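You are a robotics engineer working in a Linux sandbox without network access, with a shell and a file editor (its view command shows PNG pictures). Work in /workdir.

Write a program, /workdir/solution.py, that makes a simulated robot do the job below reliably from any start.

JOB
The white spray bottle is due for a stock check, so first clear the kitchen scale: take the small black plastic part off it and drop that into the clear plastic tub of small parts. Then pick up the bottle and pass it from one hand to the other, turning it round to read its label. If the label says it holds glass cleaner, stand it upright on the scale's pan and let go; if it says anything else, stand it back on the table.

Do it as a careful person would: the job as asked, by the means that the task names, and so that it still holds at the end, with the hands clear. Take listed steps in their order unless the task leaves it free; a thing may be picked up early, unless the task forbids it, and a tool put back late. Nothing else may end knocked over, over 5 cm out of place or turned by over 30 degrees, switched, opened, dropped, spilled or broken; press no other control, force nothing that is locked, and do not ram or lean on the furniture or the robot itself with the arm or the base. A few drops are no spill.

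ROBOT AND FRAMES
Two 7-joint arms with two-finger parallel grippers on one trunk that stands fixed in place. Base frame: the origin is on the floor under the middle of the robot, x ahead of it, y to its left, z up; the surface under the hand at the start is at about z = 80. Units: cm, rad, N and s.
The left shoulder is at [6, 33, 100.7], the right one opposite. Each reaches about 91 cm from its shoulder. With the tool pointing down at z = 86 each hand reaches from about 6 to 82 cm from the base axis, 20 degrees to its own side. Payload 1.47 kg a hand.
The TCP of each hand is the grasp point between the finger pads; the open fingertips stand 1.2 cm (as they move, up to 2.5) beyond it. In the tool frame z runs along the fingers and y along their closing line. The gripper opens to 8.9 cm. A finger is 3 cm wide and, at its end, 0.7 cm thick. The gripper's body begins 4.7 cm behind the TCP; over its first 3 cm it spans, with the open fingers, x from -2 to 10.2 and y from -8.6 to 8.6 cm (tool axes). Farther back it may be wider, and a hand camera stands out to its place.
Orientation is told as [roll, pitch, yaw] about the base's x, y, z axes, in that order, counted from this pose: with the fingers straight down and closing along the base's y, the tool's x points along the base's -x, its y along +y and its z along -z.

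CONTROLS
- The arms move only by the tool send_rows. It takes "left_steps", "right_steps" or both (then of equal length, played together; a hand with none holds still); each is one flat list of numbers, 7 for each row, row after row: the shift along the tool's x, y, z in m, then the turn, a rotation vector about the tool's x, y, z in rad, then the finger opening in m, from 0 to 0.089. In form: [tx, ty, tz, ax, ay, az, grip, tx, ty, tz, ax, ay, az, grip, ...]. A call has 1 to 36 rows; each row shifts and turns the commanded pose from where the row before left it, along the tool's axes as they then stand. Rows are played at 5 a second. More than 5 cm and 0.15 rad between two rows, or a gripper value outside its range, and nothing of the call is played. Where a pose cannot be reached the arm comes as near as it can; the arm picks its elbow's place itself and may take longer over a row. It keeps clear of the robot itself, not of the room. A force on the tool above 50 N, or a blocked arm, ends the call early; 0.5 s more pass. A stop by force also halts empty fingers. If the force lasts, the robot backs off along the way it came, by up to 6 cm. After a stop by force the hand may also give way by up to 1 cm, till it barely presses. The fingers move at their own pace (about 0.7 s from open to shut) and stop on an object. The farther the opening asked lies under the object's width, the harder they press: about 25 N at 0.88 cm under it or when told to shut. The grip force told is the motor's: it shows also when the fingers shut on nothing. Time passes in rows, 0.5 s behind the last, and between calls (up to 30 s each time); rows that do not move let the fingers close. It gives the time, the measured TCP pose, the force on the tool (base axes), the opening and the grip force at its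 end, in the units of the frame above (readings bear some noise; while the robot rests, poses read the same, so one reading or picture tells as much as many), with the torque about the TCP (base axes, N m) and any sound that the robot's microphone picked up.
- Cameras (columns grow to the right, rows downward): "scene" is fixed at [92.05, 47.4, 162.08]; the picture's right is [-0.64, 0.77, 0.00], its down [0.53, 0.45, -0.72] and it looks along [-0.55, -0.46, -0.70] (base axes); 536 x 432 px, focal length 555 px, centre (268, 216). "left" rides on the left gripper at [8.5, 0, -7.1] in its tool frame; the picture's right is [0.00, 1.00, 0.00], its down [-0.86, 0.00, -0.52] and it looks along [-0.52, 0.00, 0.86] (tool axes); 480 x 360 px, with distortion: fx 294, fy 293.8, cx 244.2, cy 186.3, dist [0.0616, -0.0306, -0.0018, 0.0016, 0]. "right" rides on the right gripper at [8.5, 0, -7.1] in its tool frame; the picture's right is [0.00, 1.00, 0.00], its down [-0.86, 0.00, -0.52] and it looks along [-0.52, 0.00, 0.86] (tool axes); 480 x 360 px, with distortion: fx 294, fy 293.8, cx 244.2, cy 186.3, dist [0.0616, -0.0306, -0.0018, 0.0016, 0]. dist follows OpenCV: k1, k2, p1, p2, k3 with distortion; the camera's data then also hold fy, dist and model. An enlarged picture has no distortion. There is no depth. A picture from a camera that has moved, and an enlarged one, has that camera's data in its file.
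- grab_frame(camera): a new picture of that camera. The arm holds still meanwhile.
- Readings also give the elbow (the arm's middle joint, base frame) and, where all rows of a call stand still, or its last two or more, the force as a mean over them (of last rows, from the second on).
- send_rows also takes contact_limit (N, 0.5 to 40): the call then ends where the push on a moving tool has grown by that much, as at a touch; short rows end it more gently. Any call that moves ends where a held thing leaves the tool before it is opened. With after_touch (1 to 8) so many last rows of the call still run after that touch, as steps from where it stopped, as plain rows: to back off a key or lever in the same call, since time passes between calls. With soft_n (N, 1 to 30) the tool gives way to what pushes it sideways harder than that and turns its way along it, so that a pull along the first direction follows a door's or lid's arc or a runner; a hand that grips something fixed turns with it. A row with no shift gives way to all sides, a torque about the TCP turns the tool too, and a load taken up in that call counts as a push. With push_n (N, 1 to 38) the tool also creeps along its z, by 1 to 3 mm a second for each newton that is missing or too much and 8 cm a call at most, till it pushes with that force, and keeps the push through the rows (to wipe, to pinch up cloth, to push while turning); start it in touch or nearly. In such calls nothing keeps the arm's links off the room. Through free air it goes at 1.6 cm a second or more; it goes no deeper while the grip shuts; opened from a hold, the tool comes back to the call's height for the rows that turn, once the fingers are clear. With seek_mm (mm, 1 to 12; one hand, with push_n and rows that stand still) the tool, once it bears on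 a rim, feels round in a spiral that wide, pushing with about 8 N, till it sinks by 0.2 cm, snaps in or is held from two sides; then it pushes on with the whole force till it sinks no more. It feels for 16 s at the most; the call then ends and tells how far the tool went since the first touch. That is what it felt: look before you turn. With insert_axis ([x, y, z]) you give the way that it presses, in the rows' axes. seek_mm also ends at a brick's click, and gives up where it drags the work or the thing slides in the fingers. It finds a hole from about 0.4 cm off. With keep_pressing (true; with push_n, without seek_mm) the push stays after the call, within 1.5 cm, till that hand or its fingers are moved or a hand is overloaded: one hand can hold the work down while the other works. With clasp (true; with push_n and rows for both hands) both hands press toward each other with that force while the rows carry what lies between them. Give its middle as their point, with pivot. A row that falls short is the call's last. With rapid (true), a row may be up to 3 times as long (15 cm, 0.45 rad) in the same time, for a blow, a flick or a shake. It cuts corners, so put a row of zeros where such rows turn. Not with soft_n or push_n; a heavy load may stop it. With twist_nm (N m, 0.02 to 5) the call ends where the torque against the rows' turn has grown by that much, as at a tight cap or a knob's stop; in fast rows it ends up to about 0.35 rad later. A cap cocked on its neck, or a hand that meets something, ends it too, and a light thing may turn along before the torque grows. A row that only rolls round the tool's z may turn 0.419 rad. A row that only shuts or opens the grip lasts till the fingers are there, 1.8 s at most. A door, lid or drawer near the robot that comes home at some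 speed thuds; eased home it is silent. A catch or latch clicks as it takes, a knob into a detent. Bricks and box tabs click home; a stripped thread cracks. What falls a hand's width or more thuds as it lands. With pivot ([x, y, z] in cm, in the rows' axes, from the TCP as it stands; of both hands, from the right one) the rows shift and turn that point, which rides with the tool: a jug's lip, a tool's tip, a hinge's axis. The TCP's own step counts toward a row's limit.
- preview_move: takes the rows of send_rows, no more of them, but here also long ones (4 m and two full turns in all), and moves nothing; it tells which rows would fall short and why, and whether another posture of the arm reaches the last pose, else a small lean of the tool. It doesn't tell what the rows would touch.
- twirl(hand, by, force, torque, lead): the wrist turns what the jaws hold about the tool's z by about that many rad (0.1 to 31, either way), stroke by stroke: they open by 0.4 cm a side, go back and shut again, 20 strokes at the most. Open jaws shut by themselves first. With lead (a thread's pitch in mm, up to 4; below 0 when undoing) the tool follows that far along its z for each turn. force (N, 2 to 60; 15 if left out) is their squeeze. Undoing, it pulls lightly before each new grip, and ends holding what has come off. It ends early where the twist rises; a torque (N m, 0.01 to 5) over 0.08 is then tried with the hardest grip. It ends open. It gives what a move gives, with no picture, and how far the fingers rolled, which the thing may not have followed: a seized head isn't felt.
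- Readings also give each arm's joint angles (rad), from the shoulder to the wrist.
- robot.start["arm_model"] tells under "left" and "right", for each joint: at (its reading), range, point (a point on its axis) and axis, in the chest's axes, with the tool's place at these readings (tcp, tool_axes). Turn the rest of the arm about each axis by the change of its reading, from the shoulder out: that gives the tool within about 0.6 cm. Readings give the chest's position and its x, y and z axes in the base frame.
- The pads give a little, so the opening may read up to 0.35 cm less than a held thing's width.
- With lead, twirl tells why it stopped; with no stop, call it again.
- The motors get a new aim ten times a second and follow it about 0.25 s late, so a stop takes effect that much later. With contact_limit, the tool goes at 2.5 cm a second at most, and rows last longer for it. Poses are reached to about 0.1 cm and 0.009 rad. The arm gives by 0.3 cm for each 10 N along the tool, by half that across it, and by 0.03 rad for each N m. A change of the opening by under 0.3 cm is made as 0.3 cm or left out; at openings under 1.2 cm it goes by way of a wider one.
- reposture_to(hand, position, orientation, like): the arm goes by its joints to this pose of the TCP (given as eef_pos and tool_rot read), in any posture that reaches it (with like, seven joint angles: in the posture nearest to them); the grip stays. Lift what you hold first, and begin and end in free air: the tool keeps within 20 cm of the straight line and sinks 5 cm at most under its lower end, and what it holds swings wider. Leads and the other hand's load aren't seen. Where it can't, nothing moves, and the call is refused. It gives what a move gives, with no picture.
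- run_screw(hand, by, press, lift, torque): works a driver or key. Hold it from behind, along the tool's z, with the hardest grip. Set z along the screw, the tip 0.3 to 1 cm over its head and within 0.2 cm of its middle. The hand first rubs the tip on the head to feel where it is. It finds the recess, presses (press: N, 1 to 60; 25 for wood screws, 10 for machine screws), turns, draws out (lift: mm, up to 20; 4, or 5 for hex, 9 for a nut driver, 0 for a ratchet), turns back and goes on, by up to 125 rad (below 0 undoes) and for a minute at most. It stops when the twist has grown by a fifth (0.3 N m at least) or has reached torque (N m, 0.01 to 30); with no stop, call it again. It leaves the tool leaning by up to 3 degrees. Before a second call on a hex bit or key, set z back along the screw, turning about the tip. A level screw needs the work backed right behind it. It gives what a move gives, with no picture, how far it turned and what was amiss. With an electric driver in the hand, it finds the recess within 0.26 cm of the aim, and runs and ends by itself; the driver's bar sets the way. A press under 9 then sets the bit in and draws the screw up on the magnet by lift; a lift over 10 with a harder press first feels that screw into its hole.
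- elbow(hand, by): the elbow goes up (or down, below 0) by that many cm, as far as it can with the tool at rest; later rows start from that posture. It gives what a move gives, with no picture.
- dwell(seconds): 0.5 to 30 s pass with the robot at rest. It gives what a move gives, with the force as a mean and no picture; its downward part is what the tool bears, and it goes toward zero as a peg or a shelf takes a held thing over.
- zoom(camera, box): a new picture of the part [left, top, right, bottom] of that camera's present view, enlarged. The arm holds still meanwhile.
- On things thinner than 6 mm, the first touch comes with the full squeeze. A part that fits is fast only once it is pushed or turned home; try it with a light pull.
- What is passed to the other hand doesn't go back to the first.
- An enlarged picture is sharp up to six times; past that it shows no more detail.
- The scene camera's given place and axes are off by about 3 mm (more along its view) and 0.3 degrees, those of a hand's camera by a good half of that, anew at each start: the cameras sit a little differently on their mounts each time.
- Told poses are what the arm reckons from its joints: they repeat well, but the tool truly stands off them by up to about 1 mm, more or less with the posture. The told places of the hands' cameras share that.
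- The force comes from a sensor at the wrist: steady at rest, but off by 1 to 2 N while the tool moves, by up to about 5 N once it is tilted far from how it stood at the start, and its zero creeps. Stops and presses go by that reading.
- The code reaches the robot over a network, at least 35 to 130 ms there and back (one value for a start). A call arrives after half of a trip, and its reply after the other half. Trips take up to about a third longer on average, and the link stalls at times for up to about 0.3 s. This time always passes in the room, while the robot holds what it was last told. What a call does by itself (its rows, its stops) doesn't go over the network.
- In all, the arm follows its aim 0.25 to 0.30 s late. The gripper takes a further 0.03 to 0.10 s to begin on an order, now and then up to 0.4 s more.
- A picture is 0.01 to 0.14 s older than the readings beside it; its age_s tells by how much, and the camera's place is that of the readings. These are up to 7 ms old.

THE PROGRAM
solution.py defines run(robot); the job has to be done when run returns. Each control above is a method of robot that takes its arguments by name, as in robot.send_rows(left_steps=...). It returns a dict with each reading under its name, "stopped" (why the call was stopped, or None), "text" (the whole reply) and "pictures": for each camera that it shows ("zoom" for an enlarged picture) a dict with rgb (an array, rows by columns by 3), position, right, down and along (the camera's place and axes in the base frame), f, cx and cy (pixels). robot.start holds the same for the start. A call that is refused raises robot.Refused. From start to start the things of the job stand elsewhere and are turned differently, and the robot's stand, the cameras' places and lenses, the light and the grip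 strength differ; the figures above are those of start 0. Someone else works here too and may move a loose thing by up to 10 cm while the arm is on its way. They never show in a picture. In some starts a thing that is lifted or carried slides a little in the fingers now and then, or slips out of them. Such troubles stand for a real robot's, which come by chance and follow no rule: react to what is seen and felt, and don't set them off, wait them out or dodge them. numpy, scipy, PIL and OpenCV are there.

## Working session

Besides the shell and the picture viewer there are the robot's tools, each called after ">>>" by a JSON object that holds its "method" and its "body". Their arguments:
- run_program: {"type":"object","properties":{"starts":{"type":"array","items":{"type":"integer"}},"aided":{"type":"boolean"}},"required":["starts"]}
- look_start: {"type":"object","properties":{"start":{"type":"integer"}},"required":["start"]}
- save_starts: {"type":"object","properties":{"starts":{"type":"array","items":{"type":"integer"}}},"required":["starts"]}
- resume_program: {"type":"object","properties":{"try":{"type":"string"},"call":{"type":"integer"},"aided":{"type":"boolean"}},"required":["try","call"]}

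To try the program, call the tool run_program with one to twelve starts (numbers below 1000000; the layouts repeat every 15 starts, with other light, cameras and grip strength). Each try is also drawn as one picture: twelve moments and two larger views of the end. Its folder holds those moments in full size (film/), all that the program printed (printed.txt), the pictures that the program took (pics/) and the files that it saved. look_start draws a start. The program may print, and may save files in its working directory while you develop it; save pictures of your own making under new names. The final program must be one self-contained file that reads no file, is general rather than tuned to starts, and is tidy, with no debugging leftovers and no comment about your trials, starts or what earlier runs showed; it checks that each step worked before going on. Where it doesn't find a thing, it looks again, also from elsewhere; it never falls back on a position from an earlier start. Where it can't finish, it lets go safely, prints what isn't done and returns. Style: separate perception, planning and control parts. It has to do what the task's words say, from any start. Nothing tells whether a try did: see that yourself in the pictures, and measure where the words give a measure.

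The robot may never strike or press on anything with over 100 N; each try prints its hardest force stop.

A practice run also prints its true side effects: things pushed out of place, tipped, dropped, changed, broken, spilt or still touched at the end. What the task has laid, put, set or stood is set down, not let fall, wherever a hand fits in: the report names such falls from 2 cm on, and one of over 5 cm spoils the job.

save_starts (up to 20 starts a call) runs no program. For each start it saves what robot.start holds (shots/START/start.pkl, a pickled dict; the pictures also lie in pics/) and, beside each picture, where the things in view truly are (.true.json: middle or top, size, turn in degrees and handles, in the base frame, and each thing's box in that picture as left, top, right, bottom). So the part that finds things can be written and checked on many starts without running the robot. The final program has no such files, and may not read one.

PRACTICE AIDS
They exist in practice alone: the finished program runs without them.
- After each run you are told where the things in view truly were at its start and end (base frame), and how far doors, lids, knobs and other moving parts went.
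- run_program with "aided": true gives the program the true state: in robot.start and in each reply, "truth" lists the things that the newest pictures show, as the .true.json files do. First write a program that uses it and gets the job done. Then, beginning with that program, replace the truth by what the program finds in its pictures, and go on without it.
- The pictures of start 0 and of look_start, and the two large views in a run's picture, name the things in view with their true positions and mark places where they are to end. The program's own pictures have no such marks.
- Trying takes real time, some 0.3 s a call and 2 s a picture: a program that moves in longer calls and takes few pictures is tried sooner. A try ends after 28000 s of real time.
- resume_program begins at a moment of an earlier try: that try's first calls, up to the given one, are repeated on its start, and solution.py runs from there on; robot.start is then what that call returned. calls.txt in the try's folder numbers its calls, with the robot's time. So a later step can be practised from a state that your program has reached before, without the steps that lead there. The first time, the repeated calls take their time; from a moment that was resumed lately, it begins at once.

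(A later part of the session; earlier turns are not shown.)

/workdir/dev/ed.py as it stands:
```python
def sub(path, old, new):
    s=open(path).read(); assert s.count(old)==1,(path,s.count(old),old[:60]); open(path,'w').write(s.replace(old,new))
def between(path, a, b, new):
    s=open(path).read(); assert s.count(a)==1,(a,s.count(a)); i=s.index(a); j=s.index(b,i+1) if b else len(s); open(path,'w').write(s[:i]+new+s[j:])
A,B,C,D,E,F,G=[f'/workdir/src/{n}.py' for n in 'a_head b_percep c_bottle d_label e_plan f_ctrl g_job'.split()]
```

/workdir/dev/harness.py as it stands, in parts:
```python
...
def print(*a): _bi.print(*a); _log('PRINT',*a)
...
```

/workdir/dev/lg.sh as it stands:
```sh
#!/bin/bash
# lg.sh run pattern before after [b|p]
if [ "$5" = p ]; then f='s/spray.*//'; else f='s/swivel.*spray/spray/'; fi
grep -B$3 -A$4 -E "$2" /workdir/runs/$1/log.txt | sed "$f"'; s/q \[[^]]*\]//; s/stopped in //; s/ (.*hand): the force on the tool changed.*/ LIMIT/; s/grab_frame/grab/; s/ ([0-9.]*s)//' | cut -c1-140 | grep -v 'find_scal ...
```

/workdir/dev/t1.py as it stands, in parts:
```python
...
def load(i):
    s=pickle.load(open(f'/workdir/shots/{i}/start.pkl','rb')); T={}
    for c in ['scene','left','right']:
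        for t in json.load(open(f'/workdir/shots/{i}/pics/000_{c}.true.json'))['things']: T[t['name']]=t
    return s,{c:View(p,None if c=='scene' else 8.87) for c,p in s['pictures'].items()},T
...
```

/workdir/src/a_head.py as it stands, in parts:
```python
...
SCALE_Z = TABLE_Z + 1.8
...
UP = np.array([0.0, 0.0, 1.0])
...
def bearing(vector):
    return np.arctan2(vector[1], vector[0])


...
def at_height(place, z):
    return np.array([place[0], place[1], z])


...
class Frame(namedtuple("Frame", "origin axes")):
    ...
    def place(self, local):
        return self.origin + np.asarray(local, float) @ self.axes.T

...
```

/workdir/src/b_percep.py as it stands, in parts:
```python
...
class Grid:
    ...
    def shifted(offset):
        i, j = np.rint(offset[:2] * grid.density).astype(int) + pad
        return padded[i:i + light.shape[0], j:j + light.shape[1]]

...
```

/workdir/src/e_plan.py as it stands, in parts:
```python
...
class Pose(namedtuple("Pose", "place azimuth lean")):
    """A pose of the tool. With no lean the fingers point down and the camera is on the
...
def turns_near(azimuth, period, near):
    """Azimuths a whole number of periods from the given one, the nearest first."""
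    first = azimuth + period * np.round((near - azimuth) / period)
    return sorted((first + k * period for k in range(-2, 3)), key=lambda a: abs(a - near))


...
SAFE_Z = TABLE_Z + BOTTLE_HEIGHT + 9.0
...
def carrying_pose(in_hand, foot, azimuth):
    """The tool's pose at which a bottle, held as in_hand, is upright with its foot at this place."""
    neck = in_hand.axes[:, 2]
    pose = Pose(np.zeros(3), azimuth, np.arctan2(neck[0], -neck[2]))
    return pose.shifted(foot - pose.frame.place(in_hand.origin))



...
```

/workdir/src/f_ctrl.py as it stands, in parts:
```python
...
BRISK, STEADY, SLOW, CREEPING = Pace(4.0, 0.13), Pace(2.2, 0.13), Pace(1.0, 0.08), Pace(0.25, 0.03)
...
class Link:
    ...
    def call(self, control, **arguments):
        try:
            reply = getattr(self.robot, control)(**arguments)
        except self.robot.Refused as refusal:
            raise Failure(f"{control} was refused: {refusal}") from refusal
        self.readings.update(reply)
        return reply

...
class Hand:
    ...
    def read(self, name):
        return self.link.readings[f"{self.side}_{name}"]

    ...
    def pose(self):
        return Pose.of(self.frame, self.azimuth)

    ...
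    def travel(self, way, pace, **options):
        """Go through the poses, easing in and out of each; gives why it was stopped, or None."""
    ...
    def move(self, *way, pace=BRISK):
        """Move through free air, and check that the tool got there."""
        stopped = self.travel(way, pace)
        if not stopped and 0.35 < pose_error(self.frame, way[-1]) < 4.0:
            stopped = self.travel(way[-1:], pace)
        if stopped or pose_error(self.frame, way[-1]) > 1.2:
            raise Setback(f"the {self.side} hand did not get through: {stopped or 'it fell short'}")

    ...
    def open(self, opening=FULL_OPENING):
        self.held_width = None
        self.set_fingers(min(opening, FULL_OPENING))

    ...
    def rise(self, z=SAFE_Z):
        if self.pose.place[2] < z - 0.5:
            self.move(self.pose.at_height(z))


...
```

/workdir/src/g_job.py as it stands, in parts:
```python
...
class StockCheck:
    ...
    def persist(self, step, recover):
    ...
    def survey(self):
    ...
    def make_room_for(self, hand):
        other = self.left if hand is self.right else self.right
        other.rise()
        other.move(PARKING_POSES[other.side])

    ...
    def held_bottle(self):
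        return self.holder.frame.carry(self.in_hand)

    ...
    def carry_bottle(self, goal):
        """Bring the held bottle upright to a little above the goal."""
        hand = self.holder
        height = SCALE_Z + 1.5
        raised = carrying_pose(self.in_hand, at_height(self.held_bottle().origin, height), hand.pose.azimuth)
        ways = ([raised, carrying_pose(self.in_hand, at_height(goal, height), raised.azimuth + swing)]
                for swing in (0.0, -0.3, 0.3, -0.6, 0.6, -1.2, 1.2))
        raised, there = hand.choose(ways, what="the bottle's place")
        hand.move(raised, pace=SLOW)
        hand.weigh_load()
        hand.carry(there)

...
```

>>> {"method": "run_program", "body": {"starts": [60,61,62,63,64,65], "aided": true}}

```text
start 60: the program ran to its end; ended at 155 s after 76 calls; force stops 0; side effects: none; picture: runs/013_start60/film.png
truly, at the start (base frame, cm): swivel housing middle [47.7, -18.8, 82.9], turned -74.0 degrees; plastic tub middle [74.2, 2.3, 82.4], turned -137.0 degrees; spray bottle middle [49.8, 29.1, 93.5], turned 121.0 degrees; kitchen scale pan top [49.8, -15.0, 81.8], turned -90.0 degrees; spray bottle trigger middle [51.7, 25.9, 102.5], turned to -0.0 degrees (shut 0.0, open 20.0); kitchen scale tare button middle [39.4, -20.5, 81.9], slid to -0.0 (shut 0.0, open 0.2); kitchen scale middle [48.0, -15.0, 80.9], turned -90.0 degrees; lamp driver board middle [62.5, -11.0, 80.9], turned -71.0 degrees; radio board middle [63.5, -21.5, 80.9], turned -114.0 degrees; rechargeable battery middle [60.8, 22.6, 82.8], turned -15.0 degrees; terminal block middle [62.5, -34.0, 81.3], turned -97.0 degrees; sooted glass fuse middle [69.6, -15.8, 80.3], turned -55.0 degrees; rechargeable battery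 middle [61.0, 24.8, 82.8], turned -38.0 degrees; rechargeable battery middle [61.1, 26.9, 82.8], turned -61.0 degrees
truly, at the end (base frame, cm): swivel housing middle [76.1, 3.4, 81.5], turned -63.0 degrees; plastic tub middle [74.2, 2.3, 82.4], turned -137.0 degrees; spray bottle middle [49.4, -14.7, 95.3], turned -91.0 degrees; terminal block middle [62.5, -34.0, 81.3], turned -97.0 degrees; spray bottle trigger middle [49.5, -11.0, 104.3], turned to -0.0 degrees (shut 0.0, open 20.0); kitchen scale tare button middle [39.4, -20.5, 81.9], slid to -0.0 (shut 0.0, open 0.2); kitchen scale middle [48.0, -15.0, 80.9], turned -90.0 degrees; cleaning brush middle [61.5, -48.0, 81.7], turned -78.0 degrees; radio board middle [63.5, -21.5, 80.9], turned -114.0 degrees; lid middle [71.0, -45.0, 84.7], turned -120.0 degrees; flux jar middle [71.0, -45.0, 82.5], turned -120.0 degrees; cable lug block middle [74.0, -33.0, 81.2], turned -70.0 degrees; lamp driver board middle [62.5, -11.0, 80.9], turned -71.0 degrees; sooted glass fuse middle [69.6, -15.8, 80.3], turned -55.0 degrees; test lead middle [81.3, -51.5, 80.5]; test lead middle [82.7, -52.3, 80.5]
truly, parts that move: spray bottle trigger turns from 0 (shut) to 20 (open) degrees: -0 at the start, -0 to -0 on the way, -0 at the end; kitchen scale tare button slides from 0 (shut) to 2 (open) mm: -0 at the start, -0 to -0 on the way, -0 at the end; slotted terminal screw turns from 0 (shut) to 340 (open) degrees: 0 at the start, 0 to 0 on the way, 0 at the end; cross-head terminal screw turns from 0 (shut) to 340 (open) degrees: 0 at the start, 0 to 0 on the way, 0 at the end; bit case lid turns from 0 (shut) to 150 (open) degrees: -0 at the start, -0 to -0 on the way, -0 at the end; bit case latch turns from 0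 (shut) to 75 (open) degrees: 0 at the start, 0 to 0 on the way, 0 at the end
The black part is in the tub.
The bottle is passed over. Its label says GLASS CLEANER.
The bottle stands on the scale.

start 61: the program ran to its end; ended at 156 s after 93 calls; force stops 0; side effects: none; picture: runs/013_start61/film.png
truly, at the start (base frame, cm): swivel housing middle [53.0, -5.0, 82.9], turned 84.0 degrees; plastic tub middle [74.2, 7.3, 82.4], turned -137.0 degrees; spray bottle middle [41.6, 10.3, 93.5], turned -57.0 degrees; kitchen scale pan top [49.8, -10.0, 81.8], turned -90.0 degrees; spray bottle trigger middle [39.6, 13.4, 102.5], turned to -0.0 degrees (shut 0.0, open 20.0); kitchen scale tare button middle [39.4, -15.5, 81.9], slid to -0.0 (shut 0.0, open 0.2); kitchen scale middle [48.0, -10.0, 80.9], turned -90.0 degrees; rechargeable battery middle [60.8, 27.6, 82.8], turned -15.0 degrees; rechargeable battery middle [61.0, 29.8, 82.8], turned -38.0 degrees; repair form pad middle [62.9, 17.6, 80.3], turned -97.0 degrees; rechargeable battery middle [61.1, 31.9, 82.8], turned -61.0 degrees
truly, at the end (base frame, cm): swivel housing middle [76.0, 8.7, 81.5], turned 69.0 degrees; plastic tub middle [74.2, 7.3, 82.4], turned -137.0 degrees; spray bottle middle [45.1, 13.6, 93.5], turned -90.0 degrees; kitchen scale pan top [49.8, -10.0, 81.8], turned -90.0 degrees; kitchen scale middle [48.0, -10.0, 80.9], turned -90.0 degrees; kitchen scale tare button middle [39.4, -15.5, 81.9], slid to -0.0 (shut 0.0, open 0.2); spray bottle trigger middle [45.0, 17.3, 102.5], turned to -0.0 degrees (shut 0.0, open 20.0); lamp driver board middle [62.5, -6.0, 80.9], turned -71.0 degrees; radio board middle [63.5, -16.5, 80.9], turned -114.0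 degrees; sooted glass fuse middle [69.6, -10.8, 80.3], turned -55.0 degrees; repair form pad middle [62.9, 17.6, 80.3], turned -97.0 degrees; terminal block middle [62.5, -29.0, 81.3], turned -97.0 degrees; small nut middle [71.3, 10.3, 80.1], turned -80.0 degrees; hinge cap middle [74.7, 4.8, 80.9], turned -145.0 degrees; coil spring middle [74.6, 6.3, 80.8], turned 179.0 degrees; rechargeable battery middle [60.8, 27.6, 82.8], turned -15.0 degrees
truly, parts that move: spray bottle trigger turns from 0 (shut) to 20 (open) degrees: -0 at the start, -0 to -0 on the way, -0 at the end; kitchen scale tare button slides from 0 (shut) to 2 (open) mm: -0 at the start, -0 to -0 on the way, -0 at the end; slotted terminal screw turns from 0 (shut) to 340 (open) degrees: 0 at the start, 0 to 0 on the way, 0 at the end; cross-head terminal screw turns from 0 (shut) to 340 (open) degrees: 0 at the start, 0 to 0 on the way, 0 at the end; bit case lid turns from 0 (shut) to 150 (open) degrees: -0 at the start, -0 to -0 on the way, -0 at the end
The black part is in the tub.
The bottle is passed over. Its label says GLASS CLEANER.
Trying again: the right hand bears no load.
Trying again: the right hand bears no load.
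Trying again: the right hand bears no load.
Trying again: the right hand bears no load.
Trying again: the right hand bears no load.
Stopping: it went wrong 5 times. Not done: stand the bottle down.

start 62: the program ran to its end; ended at 134 s after 74 calls; force stops 0; side effects: none; picture: runs/013_start62/film.png
truly, at the start (base frame, cm): swivel housing middle [49.0, -20.9, 82.9], turned -60.0 degrees; plastic tub middle [74.2, 2.3, 82.4], turned -137.0 degrees; spray bottle middle [37.8, 7.9, 93.5], turned -22.0 degrees; kitchen scale pan top [49.8, -15.0, 81.8], turned -90.0 degrees; spray bottle trigger middle [34.4, 9.2, 102.5], turned to -0.0 degrees (shut 0.0, open 20.0); kitchen scale tare button middle [39.4, -20.5, 81.9], slid to -0.0 (shut 0.0, open 0.2); kitchen scale middle [48.0, -15.0, 80.9], turned -90.0 degrees; slotted terminal screw middle [62.7, -32.4, 82.8], turned to 0.0 degrees (shut 0.0, open 340.0); cross-head terminal screw middle [62.3, -35.6, 82.8], turned to 0.0 degrees (shut 0.0, open 340.0); rechargeable battery middle [60.8, 22.6, 82.8], turned -15.0 degrees; rechargeable battery middle [61.0, 24.8, 82.8], turned -38.0 degrees; terminal block middle [62.5, -34.0, 81.3], turned -97.0 degrees; radio board middle [63.5, -21.5, 80.9], turned -114.0 degrees; rechargeable battery middle [61.1, 26.9, 82.8], turned -61.0 degrees; rechargeable battery middle [61.3, 29.1, 82.8], turned -84.0 degrees; repair form pad middle [62.9, 12.6, 80.3], turned -97.0 degrees
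truly, at the end (base frame, cm): swivel housing middle [76.3, 3.3, 81.5], turned -65.0 degrees; plastic tub middle [74.2, 2.3, 82.4], turned -137.0 degrees; spray bottle middle [49.7, -15.6, 95.3], turned -92.0 degrees; kitchen scale pan top [49.8, -15.0, 81.8], turned -90.0 degrees; cross-head terminal screw middle [62.3, -35.6, 82.8], turned to 0.0 degrees (shut 0.0, open 340.0); slotted terminal screw middle [62.7, -32.4, 82.8], turned to 0.0 degrees (shut 0.0, open 340.0); terminal block middle [62.5, -34.0, 81.3], turned -97.0 degrees; spray bottle trigger middle [49.9, -11.9, 104.3], turned to -0.0 degrees (shut 0.0, open 20.0); kitchen scale tare button middle [39.4, -20.5, 81.9], slid to -0.0 (shut 0.0, open 0.2); cleaning brush middle [61.5, -48.0, 81.7], turned -78.0 degrees; kitchen scale middle [48.0, -15.0, 80.9], turned -90.0 degrees; radio board middle [63.5, -21.5, 80.9], turned -114.0 degrees; lid middle [71.0, -45.0, 84.7], turned -120.0 degrees; flux jar middle [71.0, -45.0, 82.5], turned -120.0 degrees; cable lug block middle [74.0, -33.0, 81.2], turned -70.0 degrees; lamp driver board middle [62.5, -11.0, 80.9], turned -71.0 degrees
truly, parts that move: spray bottle trigger turns from 0 (shut) to 20 (open) degrees: -0 at the start, -0 to -0 on the way, -0 at the end; kitchen scale tare button slides from 0 (shut) to 2 (open) mm: -0 at the start, -0 to -0 on the way, -0 at the end; slotted terminal screw turns from 0 (shut) to 340 (open) degrees: 0 at the start, 0 to 0 on the way, 0 at the end; cross-head terminal screw turns from 0 (shut) to 340 (open) degrees: 0 at the start, 0 to 0 on the way, 0 at the end; bit case lid turns from 0 (shut) to 150 (open) degrees: -0 at the start, -0 to -0 on the way, -0 at the end
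The black part is in the tub.
The bottle is passed over. Its label says GLASS CLEANER.
The bottle stands on the scale.

start 63: the program ran to its end; ended at 160 s after 97 calls; force stops 0; side effects: none; picture: runs/013_start63/film.png
truly, at the start (base frame, cm): swivel housing middle [39.7, -13.6, 82.9], turned -110.0 degrees; plastic tub middle [69.2, 7.3, 82.4], turned -137.0 degrees; spray bottle middle [43.8, 9.1, 93.5], turned 67.0 degrees; kitchen scale pan top [44.8, -10.0, 81.8], turned -90.0 degrees; spray bottle trigger middle [42.4, 5.7, 102.5], turned to -0.0 degrees (shut 0.0, open 20.0); kitchen scale tare button middle [34.4, -15.5, 81.9], slid to -0.0 (shut 0.0, open 0.2); kitchen scale middle [43.0, -10.0, 80.9], turned -90.0 degrees; radio board middle [58.5, -16.5, 80.9], turned -114.0 degrees; slotted terminal screw middle [57.7, -27.4, 82.8], turned to 0.0 degrees (shut 0.0, open 340.0); lamp driver board middle [57.5, -6.0, 80.9], turned -71.0 degrees; cross-head terminal screw middle [57.3, -30.6, 82.8], turned to 0.0 degrees (shut 0.0, open 340.0); terminal block middle [57.5, -29.0, 81.3], turned -97.0 degrees; rechargeable battery middle [55.8, 27.6, 82.8], turned -15.0 degrees; rechargeable battery middle [56.0, 29.8, 82.8], turned -38.0 degrees; repair form pad middle [57.9, 17.6, 80.3], turned -97.0 degrees; sooted glass fuse middle [64.6, -10.8, 80.3], turned -55.0 degrees
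truly, at the end (base frame, cm): swivel housing middle [71.2, 7.6, 81.6], turned -5.0 degrees; plastic tub middle [69.2, 7.3, 82.4], turned -137.0 degrees; spray bottle middle [44.6, -9.8, 95.3], turned -91.0 degrees; terminal block middle [57.5, -29.0, 81.3], turned -97.0 degrees; spray bottle trigger middle [44.6, -6.1, 104.3], turned to -0.0 degrees (shut 0.0, open 20.0); kitchen scale tare button middle [34.4, -15.5, 81.9], slid to -0.0 (shut 0.0, open 0.2); kitchen scale middle [43.0, -10.0, 80.9], turned -90.0 degrees; cleaning brush middle [56.5, -43.0, 81.7], turned -78.0 degrees; radio board middle [58.5, -16.5, 80.9], turned -114.0 degrees; lid middle [66.0, -40.0, 84.7], turned -120.0 degrees; flux jar middle [66.0, -40.0, 82.5], turned -120.0 degrees; cable lug block middle [69.0, -28.0, 81.2], turned -70.0 degrees; lamp driver board middle [57.5, -6.0, 80.9], turned -71.0 degrees; sooted glass fuse middle [64.6, -10.8, 80.3], turned -55.0 degrees; test lead middle [76.3, -46.5, 80.5]; pouch zip middle [79.2, -13.7, 81.7], slid to 0.0 (shut 0.0, open 11.0)
truly, parts that move: spray bottle trigger turns from 0 (shut) to 20 (open) degrees: -0 at the start, -0 to -0 on the way, -0 at the end; kitchen scale tare button slides from 0 (shut) to 2 (open) mm: -0 at the start, -0 to -0 on the way, -0 at the end; slotted terminal screw turns from 0 (shut) to 340 (open) degrees: 0 at the start, 0 to 0 on the way, 0 at the end; cross-head terminal screw turns from 0 (shut) to 340 (open) degrees: 0 at the start, 0 to 0 on the way, 0 at the end; bit case lid turns from 0 (shut) to 150 (open) degrees: -0 at the start, -0 to -0 on the way, -0 at the end; pouch zip slides from 0 (shut) to 110 (open) mm: 0 at the start, 0 to 0 on the way, 0 at the end
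The black part is not between the fingers; looking again.
Trying again: the black part is not where it was.
Trying again: it slipped out of the right hand.
The black part is in the tub.
The bottle is passed over. Its label says GLASS CLEANER.
The bottle stands on the scale.

start 64: the program ran to its end; ended at 129 s after 72 calls; force stops 0; side effects: none; picture: runs/013_start64/film.png
truly, at the start (base frame, cm): swivel housing middle [52.8, -20.2, 82.9], turned 141.0 degrees; plastic tub middle [74.2, 2.3, 82.4], turned -137.0 degrees; spray bottle middle [47.6, 6.8, 93.5], turned -112.0 degrees; kitchen scale pan top [49.8, -15.0, 81.8], turned -90.0 degrees; spray bottle trigger middle [48.9, 10.2, 102.5], turned to -0.0 degrees (shut 0.0, open 20.0); kitchen scale tare button middle [39.4, -20.5, 81.9], slid to -0.0 (shut 0.0, open 0.2); kitchen scale middle [48.0, -15.0, 80.9], turned -90.0 degrees; rechargeable battery middle [60.8, 22.6, 82.8], turned -15.0 degrees; repair form pad middle [62.9, 12.6, 80.3], turned -97.0 degrees; rechargeable battery middle [61.0, 24.8, 82.8], turned -38.0 degrees; rechargeable battery middle [61.1, 26.9, 82.8], turned -61.0 degrees; rechargeable battery middle [61.3, 29.1, 82.8], turned -84.0 degrees; battery rack middle [61.2, 28.0, 80.8], turned -94.0 degrees; rechargeable battery middle [61.4, 31.2, 82.8], turned -107.0 degrees; lamp driver board middle [62.5, -11.0, 80.9], turned -71.0 degrees; rechargeable battery middle [61.6, 33.3, 82.8], turned -130.0 degrees
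truly, at the end (base frame, cm): swivel housing middle [76.1, 3.4, 81.5], turned 150.0 degrees; plastic tub middle [74.2, 2.3, 82.4], turned -137.0 degrees; spray bottle middle [49.6, -14.6, 95.3], turned -91.0 degrees; cross-head terminal screw middle [62.3, -35.6, 82.8], turned to 0.0 degrees (shut 0.0, open 340.0); terminal block middle [62.5, -34.0, 81.3], turned -97.0 degrees; spray bottle trigger middle [49.7, -11.0, 104.3], turned to -0.0 degrees (shut 0.0, open 20.0); kitchen scale tare button middle [39.4, -20.5, 81.9], slid to -0.0 (shut 0.0, open 0.2); kitchen scale middle [48.0, -15.0, 80.9], turned -90.0 degrees; cleaning brush middle [61.5, -48.0, 81.7], turned -78.0 degrees; radio board middle [63.5, -21.5, 80.9], turned -114.0 degrees; lid middle [71.0, -45.0, 84.7], turned -120.0 degrees; flux jar middle [71.0, -45.0, 82.5], turned -120.0 degrees; cable lug block middle [74.0, -33.0, 81.2], turned -70.0 degrees; lamp driver board middle [62.5, -11.0, 80.9], turned -71.0 degrees; sooted glass fuse middle [69.6, -15.8, 80.3], turned -55.0 degrees; test lead middle [81.3, -51.5, 80.5]
truly, parts that move: spray bottle trigger turns from 0 (shut) to 20 (open) degrees: -0 at the start, -0 to -0 on the way, -0 at the end; kitchen scale tare button slides from 0 (shut) to 2 (open) mm: -0 at the start, -0 to -0 on the way, -0 at the end; slotted terminal screw turns from 0 (shut) to 340 (open) degrees: 0 at the start, 0 to 0 on the way, 0 at the end; cross-head terminal screw turns from 0 (shut) to 340 (open) degrees: 0 at the start, 0 to 0 on the way, 0 at the end; bit case lid turns from 0 (shut) to 150 (open) degrees: -0 at the start, -0 to -0 on the way, -0 at the end
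The black part is in the tub.
The bottle is passed over. Its label says GLASS CLEANER.
The bottle stands on the scale.

start 65: the program ran to its end; ended at 146 s after 86 calls; force stops 0; side effects: none; picture: runs/013_start65/film.png
truly, at the start (base frame, cm): swivel housing middle [52.4, -14.2, 82.9], turned -62.0 degrees; plastic tub middle [79.2, 2.3, 82.4], turned -137.0 degrees; spray bottle middle [45.8, 19.4, 93.5], turned -91.0 degrees; kitchen scale pan top [54.8, -15.0, 81.8], turned -90.0 degrees; spray bottle trigger middle [45.9, 23.1, 102.5], turned to -0.0 degrees (shut 0.0, open 20.0); kitchen scale tare button middle [44.4, -20.5, 81.9], slid to -0.0 (shut 0.0, open 0.2); kitchen scale middle [53.0, -15.0, 80.9], turned -90.0 degrees; slotted terminal screw middle [67.7, -32.4, 82.8], turned to 0.0 degrees (shut 0.0, open 340.0); radio board middle [68.5, -21.5, 80.9], turned -114.0 degrees; cross-head terminal screw middle [67.3, -35.6, 82.8], turned to 0.0 degrees (shut 0.0, open 340.0); lamp driver board middle [67.5, -11.0, 80.9], turned -71.0 degrees; terminal block middle [67.5, -34.0, 81.3], turned -97.0 degrees; sooted glass fuse middle [74.6, -15.8, 80.3], turned -55.0 degrees
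truly, at the end (base frame, cm): swivel housing middle [81.1, 3.6, 81.5], turned -67.0 degrees; plastic tub middle [79.2, 2.3, 82.4], turned -137.0 degrees; spray bottle middle [55.0, -14.8, 95.3], turned -91.0 degrees; kitchen scale pan top [54.8, -15.0, 81.8], turned -90.0 degrees; spray bottle trigger middle [55.0, -11.1, 104.3], turned to -0.0 degrees (shut 0.0, open 20.0); terminal block middle [67.5, -34.0, 81.3], turned -97.0 degrees; kitchen scale tare button middle [44.4, -20.5, 81.9], slid to -0.0 (shut 0.0, open 0.2); kitchen scale middle [53.0, -15.0, 80.9], turned -90.0 degrees; radio board middle [68.5, -21.5, 80.9], turned -114.0 degrees; cleaning brush middle [66.5, -48.0, 81.7], turned -78.0 degrees; lid middle [76.0, -45.0, 84.7], turned -120.0 degrees; stripped cable end middle [78.1, -30.7, 82.0], turned -70.0 degrees; flux jar middle [76.0, -45.0, 82.5], turned -120.0 degrees; cable lug block middle [79.0, -33.0, 81.2], turned -70.0 degrees; lamp driver board middle [67.5, -11.0, 80.9], turned -71.0 degrees; sooted glass fuse middle [74.6, -15.8, 80.3], turned -55.0 degrees
truly, parts that move: spray bottle trigger turns from 0 (shut) to 20 (open) degrees: -0 at the start, -0 to -0 on the way, -0 at the end; kitchen scale tare button slides from 0 (shut) to 2 (open) mm: -0 at the start, -0 to -0 on the way, -0 at the end; slotted terminal screw turns from 0 (shut) to 340 (open) degrees: 0 at the start, 0 to 0 on the way, 0 at the end; cross-head terminal screw turns from 0 (shut) to 340 (open) degrees: 0 at the start, 0 to 0 on the way, 0 at the end; pouch zip slides from 0 (shut) to 110 (open) mm: 0 at the start, 0 to 0 on the way, 0 at the end; bit case lid turns from 0 (shut) to 150 (open) degrees: -0 at the start, -0 to -0 on the way, -0 at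 the end; bit case latch turns from 0 (shut) to 75 (open) degrees: 0 at the start, 0 to 0 on the way, 0 at the end; spares drawer slides from 0 (shut) to 300 (open) mm: 0 at the start, 0 to 0 on the way, 0 at the end
The black part is not between the fingers; looking again.
The black part is in the tub.
The bottle is passed over. Its label says GLASS CLEANER.
Trying again: the load has come off the right hand.
The bottle stands on the scale.
```

```bash
cd /workdir && dev/lg.sh 013_start61 'passed over' 12 26; echo ======; dev/lg.sh 013_start63 'not between' 12 40 p
```

```text
46 zoom right view 18 spray  [45.3, 13.5, 96.0] -180.0 1
   read_label []
47 send l t 98.1 [45.24, 13.11, 108.65]  F [0.5, -0.3, -7.4] w 2.39 
48 grab right view 19 spray  [45.2, 13.6, 96.4] -90.0 0
49 grab left view 20 spray  [45.2, 13.6, 96.4] -90.0 0
50 zoom scene view 21 spray  [45.2, 13.6, 96.4] -90.0 0
   fit_bottle [45.17 13.47 83.21] yaw 89.8 tilt 2.7 s=29.6 True
51 send r t 101.5 [45.25, 5.82, 92.28]  F [-2.8, 0.3, -1.3] w 8.88 
52 send r t 104.7 [45.14, 11.81, 91.7]  F [-2.7, 0.0, -1.3] w 8.88 
53 send r t 106.2 [45.22, 11.79, 91.67]  F [-2.6, -0.1, -1.1] w 5.63 
54 send l t 107.7 [45.26, 13.14, 108.62]  F [0.0, -0.5, 0.4] w 5.96 
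55 send l t 109.7 [45.23, 13.01, 117.6]  F [0.0, 0.1, -0.2] w 5.96 
PRINT The bottle is passed over. Its label says GLASS CLEANER.
56 send l t 113.5 [30.16, 5.05, 115.8]  F [0.1, -0.2, 0.1] w 5.96 
57 grab left view 22 spray  [45.1, 13.7, 96.3] -90.0 0
58 grab right view 23 spray  [45.1, 13.7, 96.3] -90.0 0
59 grab scene view 24 spray  [45.1, 13.7, 96.3] -90.0 0
   fit_bottle [45.07 13.42 83.08] yaw 89.9 tilt 0.3 s=29.5 True
   find_scale [ 48.  -10.6  81.8] yaw 0.4 tilt 0.0
60 send r t 116.6 [45.14, 11.79, 91.71]  F [-2.7, 0.3, -3.1] w 5.63 
PRINT Trying again: the right hand bears no load.
61 send l t 117.8 [30.2, 5.07, 115.79]  F [0.4, -0.3, 0.1] w 8.49 
62 send l t 119.8 [27.29, 5.55, 125.33]  F [0.6, 0.1, -0.5] w 8.49 
63 send l t 121.3 [30.0, 4.99, 115.71]  F [0.1, -0.5, -0.2] w 8.49 
64 grab left view 25 spray  [45.1, 13.7, 96.5] -90.0 0
65 grab right view 26 spray  [45.1, 13.7, 96.5] -90.0 0
66 grab scene view 27 spray  [45.1, 13.7, 96.5] -90.0 0
   fit_bottle [45.1  13.45 83.33] yaw 89.9 tilt 0.2 s=26.9 True
   find_scale [ 48.  -10.6  81.8] yaw 0.0 tilt 0.0
67 send r t 124.4 [45.14, 11.78, 91.8]  F [-2.7, 0.2, -3.1] w 5.63 
PRINT Trying again: the right hand bears no load.
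68 send l t 125.7 [30.01, 4.98, 115.7]  F [0.3, -0.5, -0.1] w 8.88 
69 send l t 127.6 [27.13, 5.58, 125.3]  F [0.3, -0.3, 0.1] w 8.88 
70 send l t 129.1 [30.02, 4.94, 115.7]  F [0.6, -0.4, 0.0] w 8.88 
71 grab left view 28 spray  [45.1, 13.7, 96.4] -90.0 0
72 grab right view 29 spray  [45.1, 13.7, 96.4] -90.0 0
73 grab scene view 30 spray  [45.1, 13.7, 96.4] -90.0 0
   fit_bottle [45.1  13.46 83.28] yaw 89.9 tilt 0.2 s=27.1 True
   find_scale [ 48.  -10.5  81.8] yaw 0.4 tilt 0.0
======
   find_standing_bottle [43.8   9.26 80.  ] yaw -113.9 tilt 0.0
   find_tub [69.    7.17 84.7 ]
   find_part_on_scale [ 39.6  -13.9   82.45]
8 send r t 13.4 [48.04, -21.94, 118.1]  F [1.0, 0.6, -0.1] w 5.48 
9 send r t 15.8 [39.2, -14.16, 92.43]  F [0.2, 0.1, 0.1] w 5.48 
10 grab right view 4 swivel [39.7, -13.6, 82.9] -110.0 0 
   find_part_on_scale [ 39.75 -13.75  82.45]
11 send r t 17.6 [39.43, -14.03, 87.51]  F [0.1, -0.1, 0.3] w 5.48 
12 send r t 19.4 [39.27, -14.02, 84.62]  F [0.1, 0.0, 0.2] w 5.48 
13 grab right view 5 swivel [47.4, -10.8, 82.9] -93.0 0 
   part_is_at False
PRINT The black part is not between the fingers; looking again.
14 send r t 21.1 [39.26, -13.99, 92.57]  F [0.1, 0.1, 0.0] w 5.48 
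15 send r t 22.1 [39.28, -14.0, 92.54]  F [0.0, -0.1, 0.0] w 5.48 
16 grab right view 6 swivel [47.4, -10.8, 82.9] -93.0 0 
   find_part_on_scale None
   find_fallen_part None
PRINT Trying again: the black part is not where it was.
17 send r t 23.7 [39.29, -14.0, 92.54]  F [0.0, -0.1, 0.0] w 5.48 
18 send r t 25.5 [36.67, -15.48, 96.49]  F [1.1, 0.8, 0.0] w 5.48 
19 grab right view 7 swivel [47.4, -10.8, 82.9] -93.0 0 
   find_scale [ 42.7 -10.4  81.8] yaw 0.0 tilt 0.0
   find_part_on_scale [ 47.25 -11.05  82.45]
20 send r t 27.0 [36.69, -15.48, 96.5]  F [1.0, 0.6, -0.1] w 5.48 
21 send r t 28.8 [46.87, -11.34, 92.58]  F [0.1, 0.0, -0.2] w 5.48 
22 grab right view 8 swivel [47.4, -10.8, 82.9] -93.0 0 
   find_scale [ 42.8 -10.1  81.8] yaw 0.0 tilt 0.0
   find_part_on_scale [ 47.4  -11.    82.45]
23 send r t 30.8 [46.94, -11.24, 87.55]  F [-0.1, -0.1, -0.1] w 5.48 
24 send r t 32.6 [46.96, -11.23, 84.55]  F [0.0, -0.1, -0.2] w 5.48 
25 grab right view 9 swivel [47.4, -10.8, 82.9] -93.0 0 
   part_is_at True
26 send r t 34.1 [47.0, -11.24, 84.68]  F [0.3, -0.2, 2.7] w 2.32 
27 send r t 35.3 [46.92, -11.24, 88.8]  F [0.2, -0.2, 0.0] w 0.0 row 3 (right hand): the held thing left the tool; the commanded pose is now
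PRINT Trying again: it slipped out of the right hand.
28 send r t 36.3 [46.92, -11.26, 90.9]  F [0.2, 0.0, -0.2] w 0.0 
29 send r t 37.7 [46.92, -11.26, 90.88]  F [0.1, 0.2, -0.2] w 5.52 
30 send r t 39.5 [43.75, -12.93, 96.56]  F [0.8, 0.8, -0.1] w 5.52 
31 grab right view 10 swivel [49.0, -10.1, 83.0] -20.0 92 
   find_scale [ 43.  -10.1  81.8] yaw -0.4 tilt 0.0
   find_part_on_scale [ 48.9  -10.2   82.45]
32 send r t 41.1 [43.76, -12.92, 96.53]  F [1.0, 0.8, -0.1] w 5.52 
33 send r t 42.9 [48.53, -10.34, 92.56]  F [0.1, 0.0, 0.2] w 5.52 
34 grab right view 11 swivel [49.0, -10.1, 83.0] -20.0 92 
   find_scale [ 42.9 -10.1  81.8] yaw 0.0 tilt 0.0
   find_part_on_scale [48.75 -9.95 82.45]
35 send r t 45.0 [48.27, -10.18, 87.57]  F [0.1, 0.0, 0.3] w 5.52 
36 send r t 46.9 [48.32, -10.2, 84.52]  F [0.2, -0.2, 0.1] w 5.52 
37 grab right view 12 swivel [49.0, -10.1, 83.0] -20.0 92 
   part_is_at True
38 send r t 48.4 [48.31, -10.21, 84.51]  F [0.1, -0.2, 0.0] w 2.36 
```

```bash
cd /workdir && dev/lg.sh 013_start65 'not between' 8 12 p; echo =====; dev/lg.sh 013_start65 'passed over' 6 40
```

```text
8 send r t 14.9 [52.36, -13.84, 92.42]  F [0.3, 0.0, 0.3] w 5.47 
9 grab right view 4 swivel [52.4, -14.2, 82.9] -62.0 0 
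   find_part_on_scale [ 52.45 -14.2   82.45]
10 send r t 16.8 [51.93, -14.34, 87.66]  F [-0.1, 0.2, 0.2] w 5.47 
11 send r t 18.8 [52.05, -14.44, 84.57]  F [0.0, 0.2, -0.1] w 5.47 
12 grab right view 5 swivel [61.2, -18.1, 82.9] -68.0 0 
   part_is_at False
PRINT The black part is not between the fingers; looking again.
13 send r t 20.5 [52.0, -14.49, 92.57]  F [0.1, 0.1, 0.1] w 5.47 
14 send r t 21.5 [51.97, -14.38, 92.54]  F [0.0, 0.0, 0.0] w 5.47 
15 grab right view 6 swivel [61.2, -18.1, 82.9] -68.0 0 
   find_part_on_scale [ 61.2  -18.1   82.45]
16 send r t 23.5 [60.78, -18.3, 92.56]  F [-0.1, -0.3, 0.2] w 5.47 
17 grab right view 7 swivel [61.2, -18.1, 82.9] -68.0 0 
   find_scale [ 52.9 -15.   81.8] yaw 0.4 tilt 0.0
   find_part_on_scale [ 61.25 -18.1   82.45]
18 send r t 25.5 [60.71, -18.23, 87.52]  F [0.3, -0.1, -0.1] w 5.47 
19 send r t 27.3 [60.75, -18.23, 84.55]  F [0.1, -0.1, 0.1] w 5.47 
20 grab right view 8 swivel [61.2, -18.1, 82.9] -68.0 0 
=====
   fit_bottle [49.93  9.4  82.72] yaw 90.2 tilt 0.6 s=41.6 True
58 send r t 103.2 [50.07, 2.27, 92.29]  F [-0.3, -0.3, -0.5] w 8.89 
59 send r t 106.3 [50.0, 8.22, 91.21]  F [0.0, -0.1, -0.5] w 8.89 
60 send r t 107.7 [50.05, 8.18, 91.19]  F [-0.1, -0.2, -0.5] w 5.62 
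61 send l t 109.1 [50.04, 9.05, 108.28]  F [0.0, 0.1, 0.2] w 5.97 
62 send l t 110.9 [50.09, 9.1, 117.25]  F [-0.3, 0.1, 0.0] w 5.97 
PRINT The bottle is passed over. Its label says GLASS CLEANER.
63 send l t 114.6 [34.77, 0.75, 115.74]  F [0.0, 0.7, 0.1] w 5.97 
64 grab left view 25 spray  [50.0, 9.5, 96.4] -91.0 1
65 grab right view 26 spray  [50.0, 9.5, 96.4] -91.0 1
66 grab scene view 27 spray  [50.0, 9.5, 96.4] -91.0 1
   fit_bottle [49.87  9.57 83.12] yaw 90.4 tilt 0.9 s=31.9 True
   find_scale [ 52.9 -14.6  81.8] yaw 0.4 tilt 0.0
67 send r t 117.4 [50.03, 8.31, 91.25]  F [0.1, -0.3, -2.6] w 5.62 
68 send r t 127.8 [54.82, -15.92, 91.08]  F [-0.4, 0.1, -2.5] w 5.62 
PRINT Trying again: the load has come off the right hand.
69 send l t 129.2 [34.82, 0.74, 115.75]  F [-0.1, 0.7, -0.1] w 8.44 
70 send l t 131.0 [31.9, 1.35, 125.31]  F [-0.2, 0.9, -0.2] w 8.44 
71 send l t 132.8 [37.25, -11.18, 115.76]  F [0.0, 1.0, -0.1] w 8.44 
72 grab left view 28 spray  [54.9, -14.6, 96.4] -91.0 1
73 grab right view 29 spray  [54.9, -14.6, 96.4] -91.0 1
74 grab scene view 30 spray  [54.9, -14.6, 96.4] -91.0 1
   fit_bottle [ 54.62 -14.6   83.02] yaw 90.2 tilt 1.0 s=43.4 True
   find_scale [ 53.1 -14.6  81.8] yaw -0.4 tilt 0.0
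75 send r t 134.9 [54.76, -15.89, 91.42]  F [-0.1, 0.3, -8.5] w 5.62 
76 send r t 135.9 [55.03, -15.98, 91.25]  F [0.0, -0.1, -8.7] w 5.62 
77 grab left view 31 spray  [55.1, -14.7, 96.6] -91.0 1
78 grab right view 32 spray  [55.1, -14.7, 96.6] -91.0 1
79 grab scene view 33 spray  [55.1, -14.6, 96.6] -91.0 1
   fit_bottle [ 54.89 -14.88  83.13] yaw 90.3 tilt 0.8 s=45.6 True
   find_scale [ 53.1 -14.6  81.8] yaw -0.4 tilt 0.0
80 send r t 140.0 [55.06, -15.98, 90.0]  F [-0.1, -0.3, -5.5] w 5.62 row 10 LIMIT
81 send r t 141.4 [55.05, -15.98, 90.01]  F [-0.1, 0.1, -0.7] w 8.89 
82 send r t 143.6 [55.07, -21.89, 91.15]  F [-0.2, 0.3, -0.7] w 8.89 
83 send r t 145.6 [55.05, -32.74, 98.28]  F [-0.1, -0.1, -0.9] w 8.89 
84 grab left view 34 spray  [55.0, -14.8, 95.3] -91.0 0
85 grab right view 35 spray  [55.0, -14.8, 95.3] -91.0 0
86 grab scene view 36 spray  [55.0, -14.8, 95.3] -91.0 0
   find_standing_bottle [ 55.02 -14.91  81.8 ] yaw 88.0 tilt 0.0
PRINT The bottle stands on the scale.
```

```bash
cd /workdir && for r in runs/01[0-3]_start*; do echo -n "$(basename $r): "; grep -E "^[0-9]+ send r" $r/log.txt | python -c "
import sys,re
L=[re.search(r'^(\d+) send r t ([\d.]+) \[(.*?)\].*F \[(.*?)\] w ([\d.]+)(.*)',l).groups() for l in sys.stdin]
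idx=[i for i,l in enumerate(L) if 5.55<float(l[4])<5.75 and float(l[1])>45]
print(' '.join(f\"{float(L[i][1]):.0f}s:{L[i][3].split(',')[2].strip()}@{L[i][2].split(',')[2].strip()[:4]}{'!' if L[i][5].strip() else ''}\" for i in idx))
"; done; grep -n -i "force" runs/013_start65/calls.txt | head -3; sed -n 66,69p runs/013_start65/calls.txt | cut -c1-300
```

```text
010_start0: 
010_start1: 70s:0.1@91.9 82s:-7.7@92.3 85s:-5.3@90.2!
010_start10: 78s:-1.0@91.6 96s:-9.4@92.2 98s:-6.1@90.2!
010_start3: 74s:-0.1@90.0 93s:-7.8@92.1 95s:-6.7@89.4!
010_start4: 95s:0.0@91.9 108s:-8.1@92.2 110s:-5.2@90.3!
010_start5: 74s:0.2@91.8 86s:-8.0@92.4 89s:-5.5@90.3!
010_start6: 75s:2.4@92.0 93s:-5.9@92.2 95s:-2.9@90.6!
010_start7: 
010_start8: 
010_start9: 
011_start0: 99s:0.2@90.8 114s:-8.0@91.0! 131s:-8.3@92.2 133s:-5.2@90.4!
011_start11: 83s:-1.0@90.9 92s:-8.9@91.0! 109s:-8.9@92.1 111s:-5.7@89.8!
011_start12: 91s:0.3@91.1 100s:-8.0@91.3! 117s:-7.9@92.5 120s:-4.9@89.8!
011_start13: 124s:1.2@91.5 134s:-6.8@91.6! 150s:-6.7@92.3 153s:-4.4@90.5!
011_start14: 130s:-0.7@91.2 145s:-9.0@91.2! 162s:-8.5@92.3 165s:-5.7@90.3!
011_start4: 88s:0.2@91.5 99s:-7.8@91.8! 116s:-7.8@92.2 119s:-5.0@90.3!
011_start7: 93s:-2.1@91.0 104s:-9.9@91.3! 121s:-10.0@92.2 124s:-7.8@90.1!
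011_start8: 99s:-2.7@91.5 109s:-10.6@91.8! 126s:-10.4@92.2 129s:-7.9@90.5!
011_start9: 122s:-0.8@91.5 132s:-8.6@91.8! 142s:-8.8@92.2! 155s:-8.8@93.0! 163s:-8.7@93.3 166s:-6.0@91.2!
012_start0: 111s:0.4@91.5 125s:-1.9@91.6 136s:-2.0@91.5 138s:0.0@90.7!
013_start60: 114s:2.3@91.4 130s:-6.4@92.8 141s:-6.0@92.5 143s:-6.3@92.6 145s:-6.3@92.5 149s:-3.1@90.7!
013_start61: 106s:-1.1@91.6 117s:-3.1@91.7 124s:-3.1@91.8 132s:-3.2@91.8 140s:-3.2@91.8 147s:-3.1@91.7
013_start62: 99s:1.2@91.5 113s:-5.9@92.2 124s:-7.0@92.0 127s:-3.9@90.5! 129s:-3.4@90.5!
013_start63: 123s:0.4@91.3 138s:-7.5@92.1 149s:-7.1@91.8 153s:-6.0@90.5! 154s:-4.4@90.5!
013_start64: 97s:-0.7@91.4 107s:-8.6@92.1 117s:-8.8@92.0 121s:-6.6@90.6! 122s:-5.9@90.6! 123s:-5.4@90.6!
013_start65: 108s:-0.5@91.1 117s:-2.6@91.2 128s:-2.5@91.0 135s:-8.5@91.4 136s:-8.7@91.2 140s:-5.5@90.0!
66 114.8 s grab_frame
67 117.4 s send_rows
68 127.8 s send_rows
69 129.2 s send_rows
```

```bash
cd /workdir && python - <<'E'
exec(open('/workdir/dev/ed.py').read())
sub(G,'''        """Bring the held bottle upright to a little above the goal."""
        hand = self.holder
        height = SCALE_Z + 1.5
        raised = carrying_pose(self.in_hand, at_height(self.held_bottle().origin, height), hand.pose.azimuth)
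''','''        """Lift the held bottle to feel its weight, and bring it upright to a little above the goal."""
        hand, foot = self.holder, self.held_bottle().origin
        height = SCALE_Z + 1.5
        raised = carrying_pose(self.in_hand, at_height(foot, max(height, foot[2] + 0.7)), hand.pose.azimuth)
''')
E
cat > dev/hook_topple.py <<'E'
# practice: after the part is cleared, lay the bottle over with the left hand, then go on with the job
_TOPPLE={}
def _hook_run(self):
    self.survey(); self.still_to_do.pop(0)
    b=self.bottle; L=self.left
    self.make_room_for(L)
    side=b.axes[:,1]*(1 if (b.axes[:,1]@_want(b))>0 else -1)
    az=turns_near(bearing(side)+np.pi/2,np.pi,np.pi)[0]
    L.open(0.5)
    p=Pose(b.place(UP*25.5)-side*6,az,0.0)
    L.rise(); L.move(p.at_height(SAFE_Z),p); L.travel([p.shifted(side*16)],SLOW); L.rise()
    self.link.call('dwell',seconds=1.0)
    self.persist(self.inspect_and_pass_bottle, self.free_hands)
    self.persist(self.stand_bottle, self.free_hands)
def _want(b): return np.array([45,12,80])-b.origin+np.array([0,-1,0])
StockCheck.run=_hook_run
E
python - <<'E'
import json,glob,numpy as np
for i in range(15):
    T={}
    for f in glob.glob(f'/workdir/shots/{i}/pics/*.true.json'):
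        j=json.load(open(f))
        for t in (j if isinstance(j,list) else j.get('things',[])): T[t['name']]=t
    print(i,T['spray bottle']['centre'][:2],T['spray bottle']['yaw'],T['kitchen scale']['centre'][:2])
E
```

```text
0 [49.8, 29.1] 121.0 [48.0, -15.0]
1 [41.6, 10.3] -57.0 [48.0, -10.0]
2 [37.8, 7.9] -22.0 [48.0, -15.0]
3 [43.8, 9.1] 67.0 [43.0, -10.0]
4 [47.6, 6.8] -112.0 [48.0, -15.0]
5 [45.8, 19.4] -91.0 [53.0, -15.0]
6 [42.7, 32.8] 83.0 [48.0, -15.0]
7 [34.9, 11.8] -84.0 [43.0, -15.0]
8 [51.0, 29.2] -128.0 [53.0, -15.0]
9 [37.0, 12.1] -48.0 [48.0, -20.0]
10 [47.0, 11.2] 92.0 [48.0, -20.0]
11 [50.4, 8.6] -28.0 [48.0, -20.0]
12 [38.9, 1.6] -152.0 [48.0, -20.0]
13 [48.0, 8.4] -78.0 [48.0, -10.0]
14 [47.5, 20.2] 133.0 [48.0, -10.0]
```

```bash
cd /workdir && ./build.sh harness hook_topple
```

```text
1959 solution.py
```

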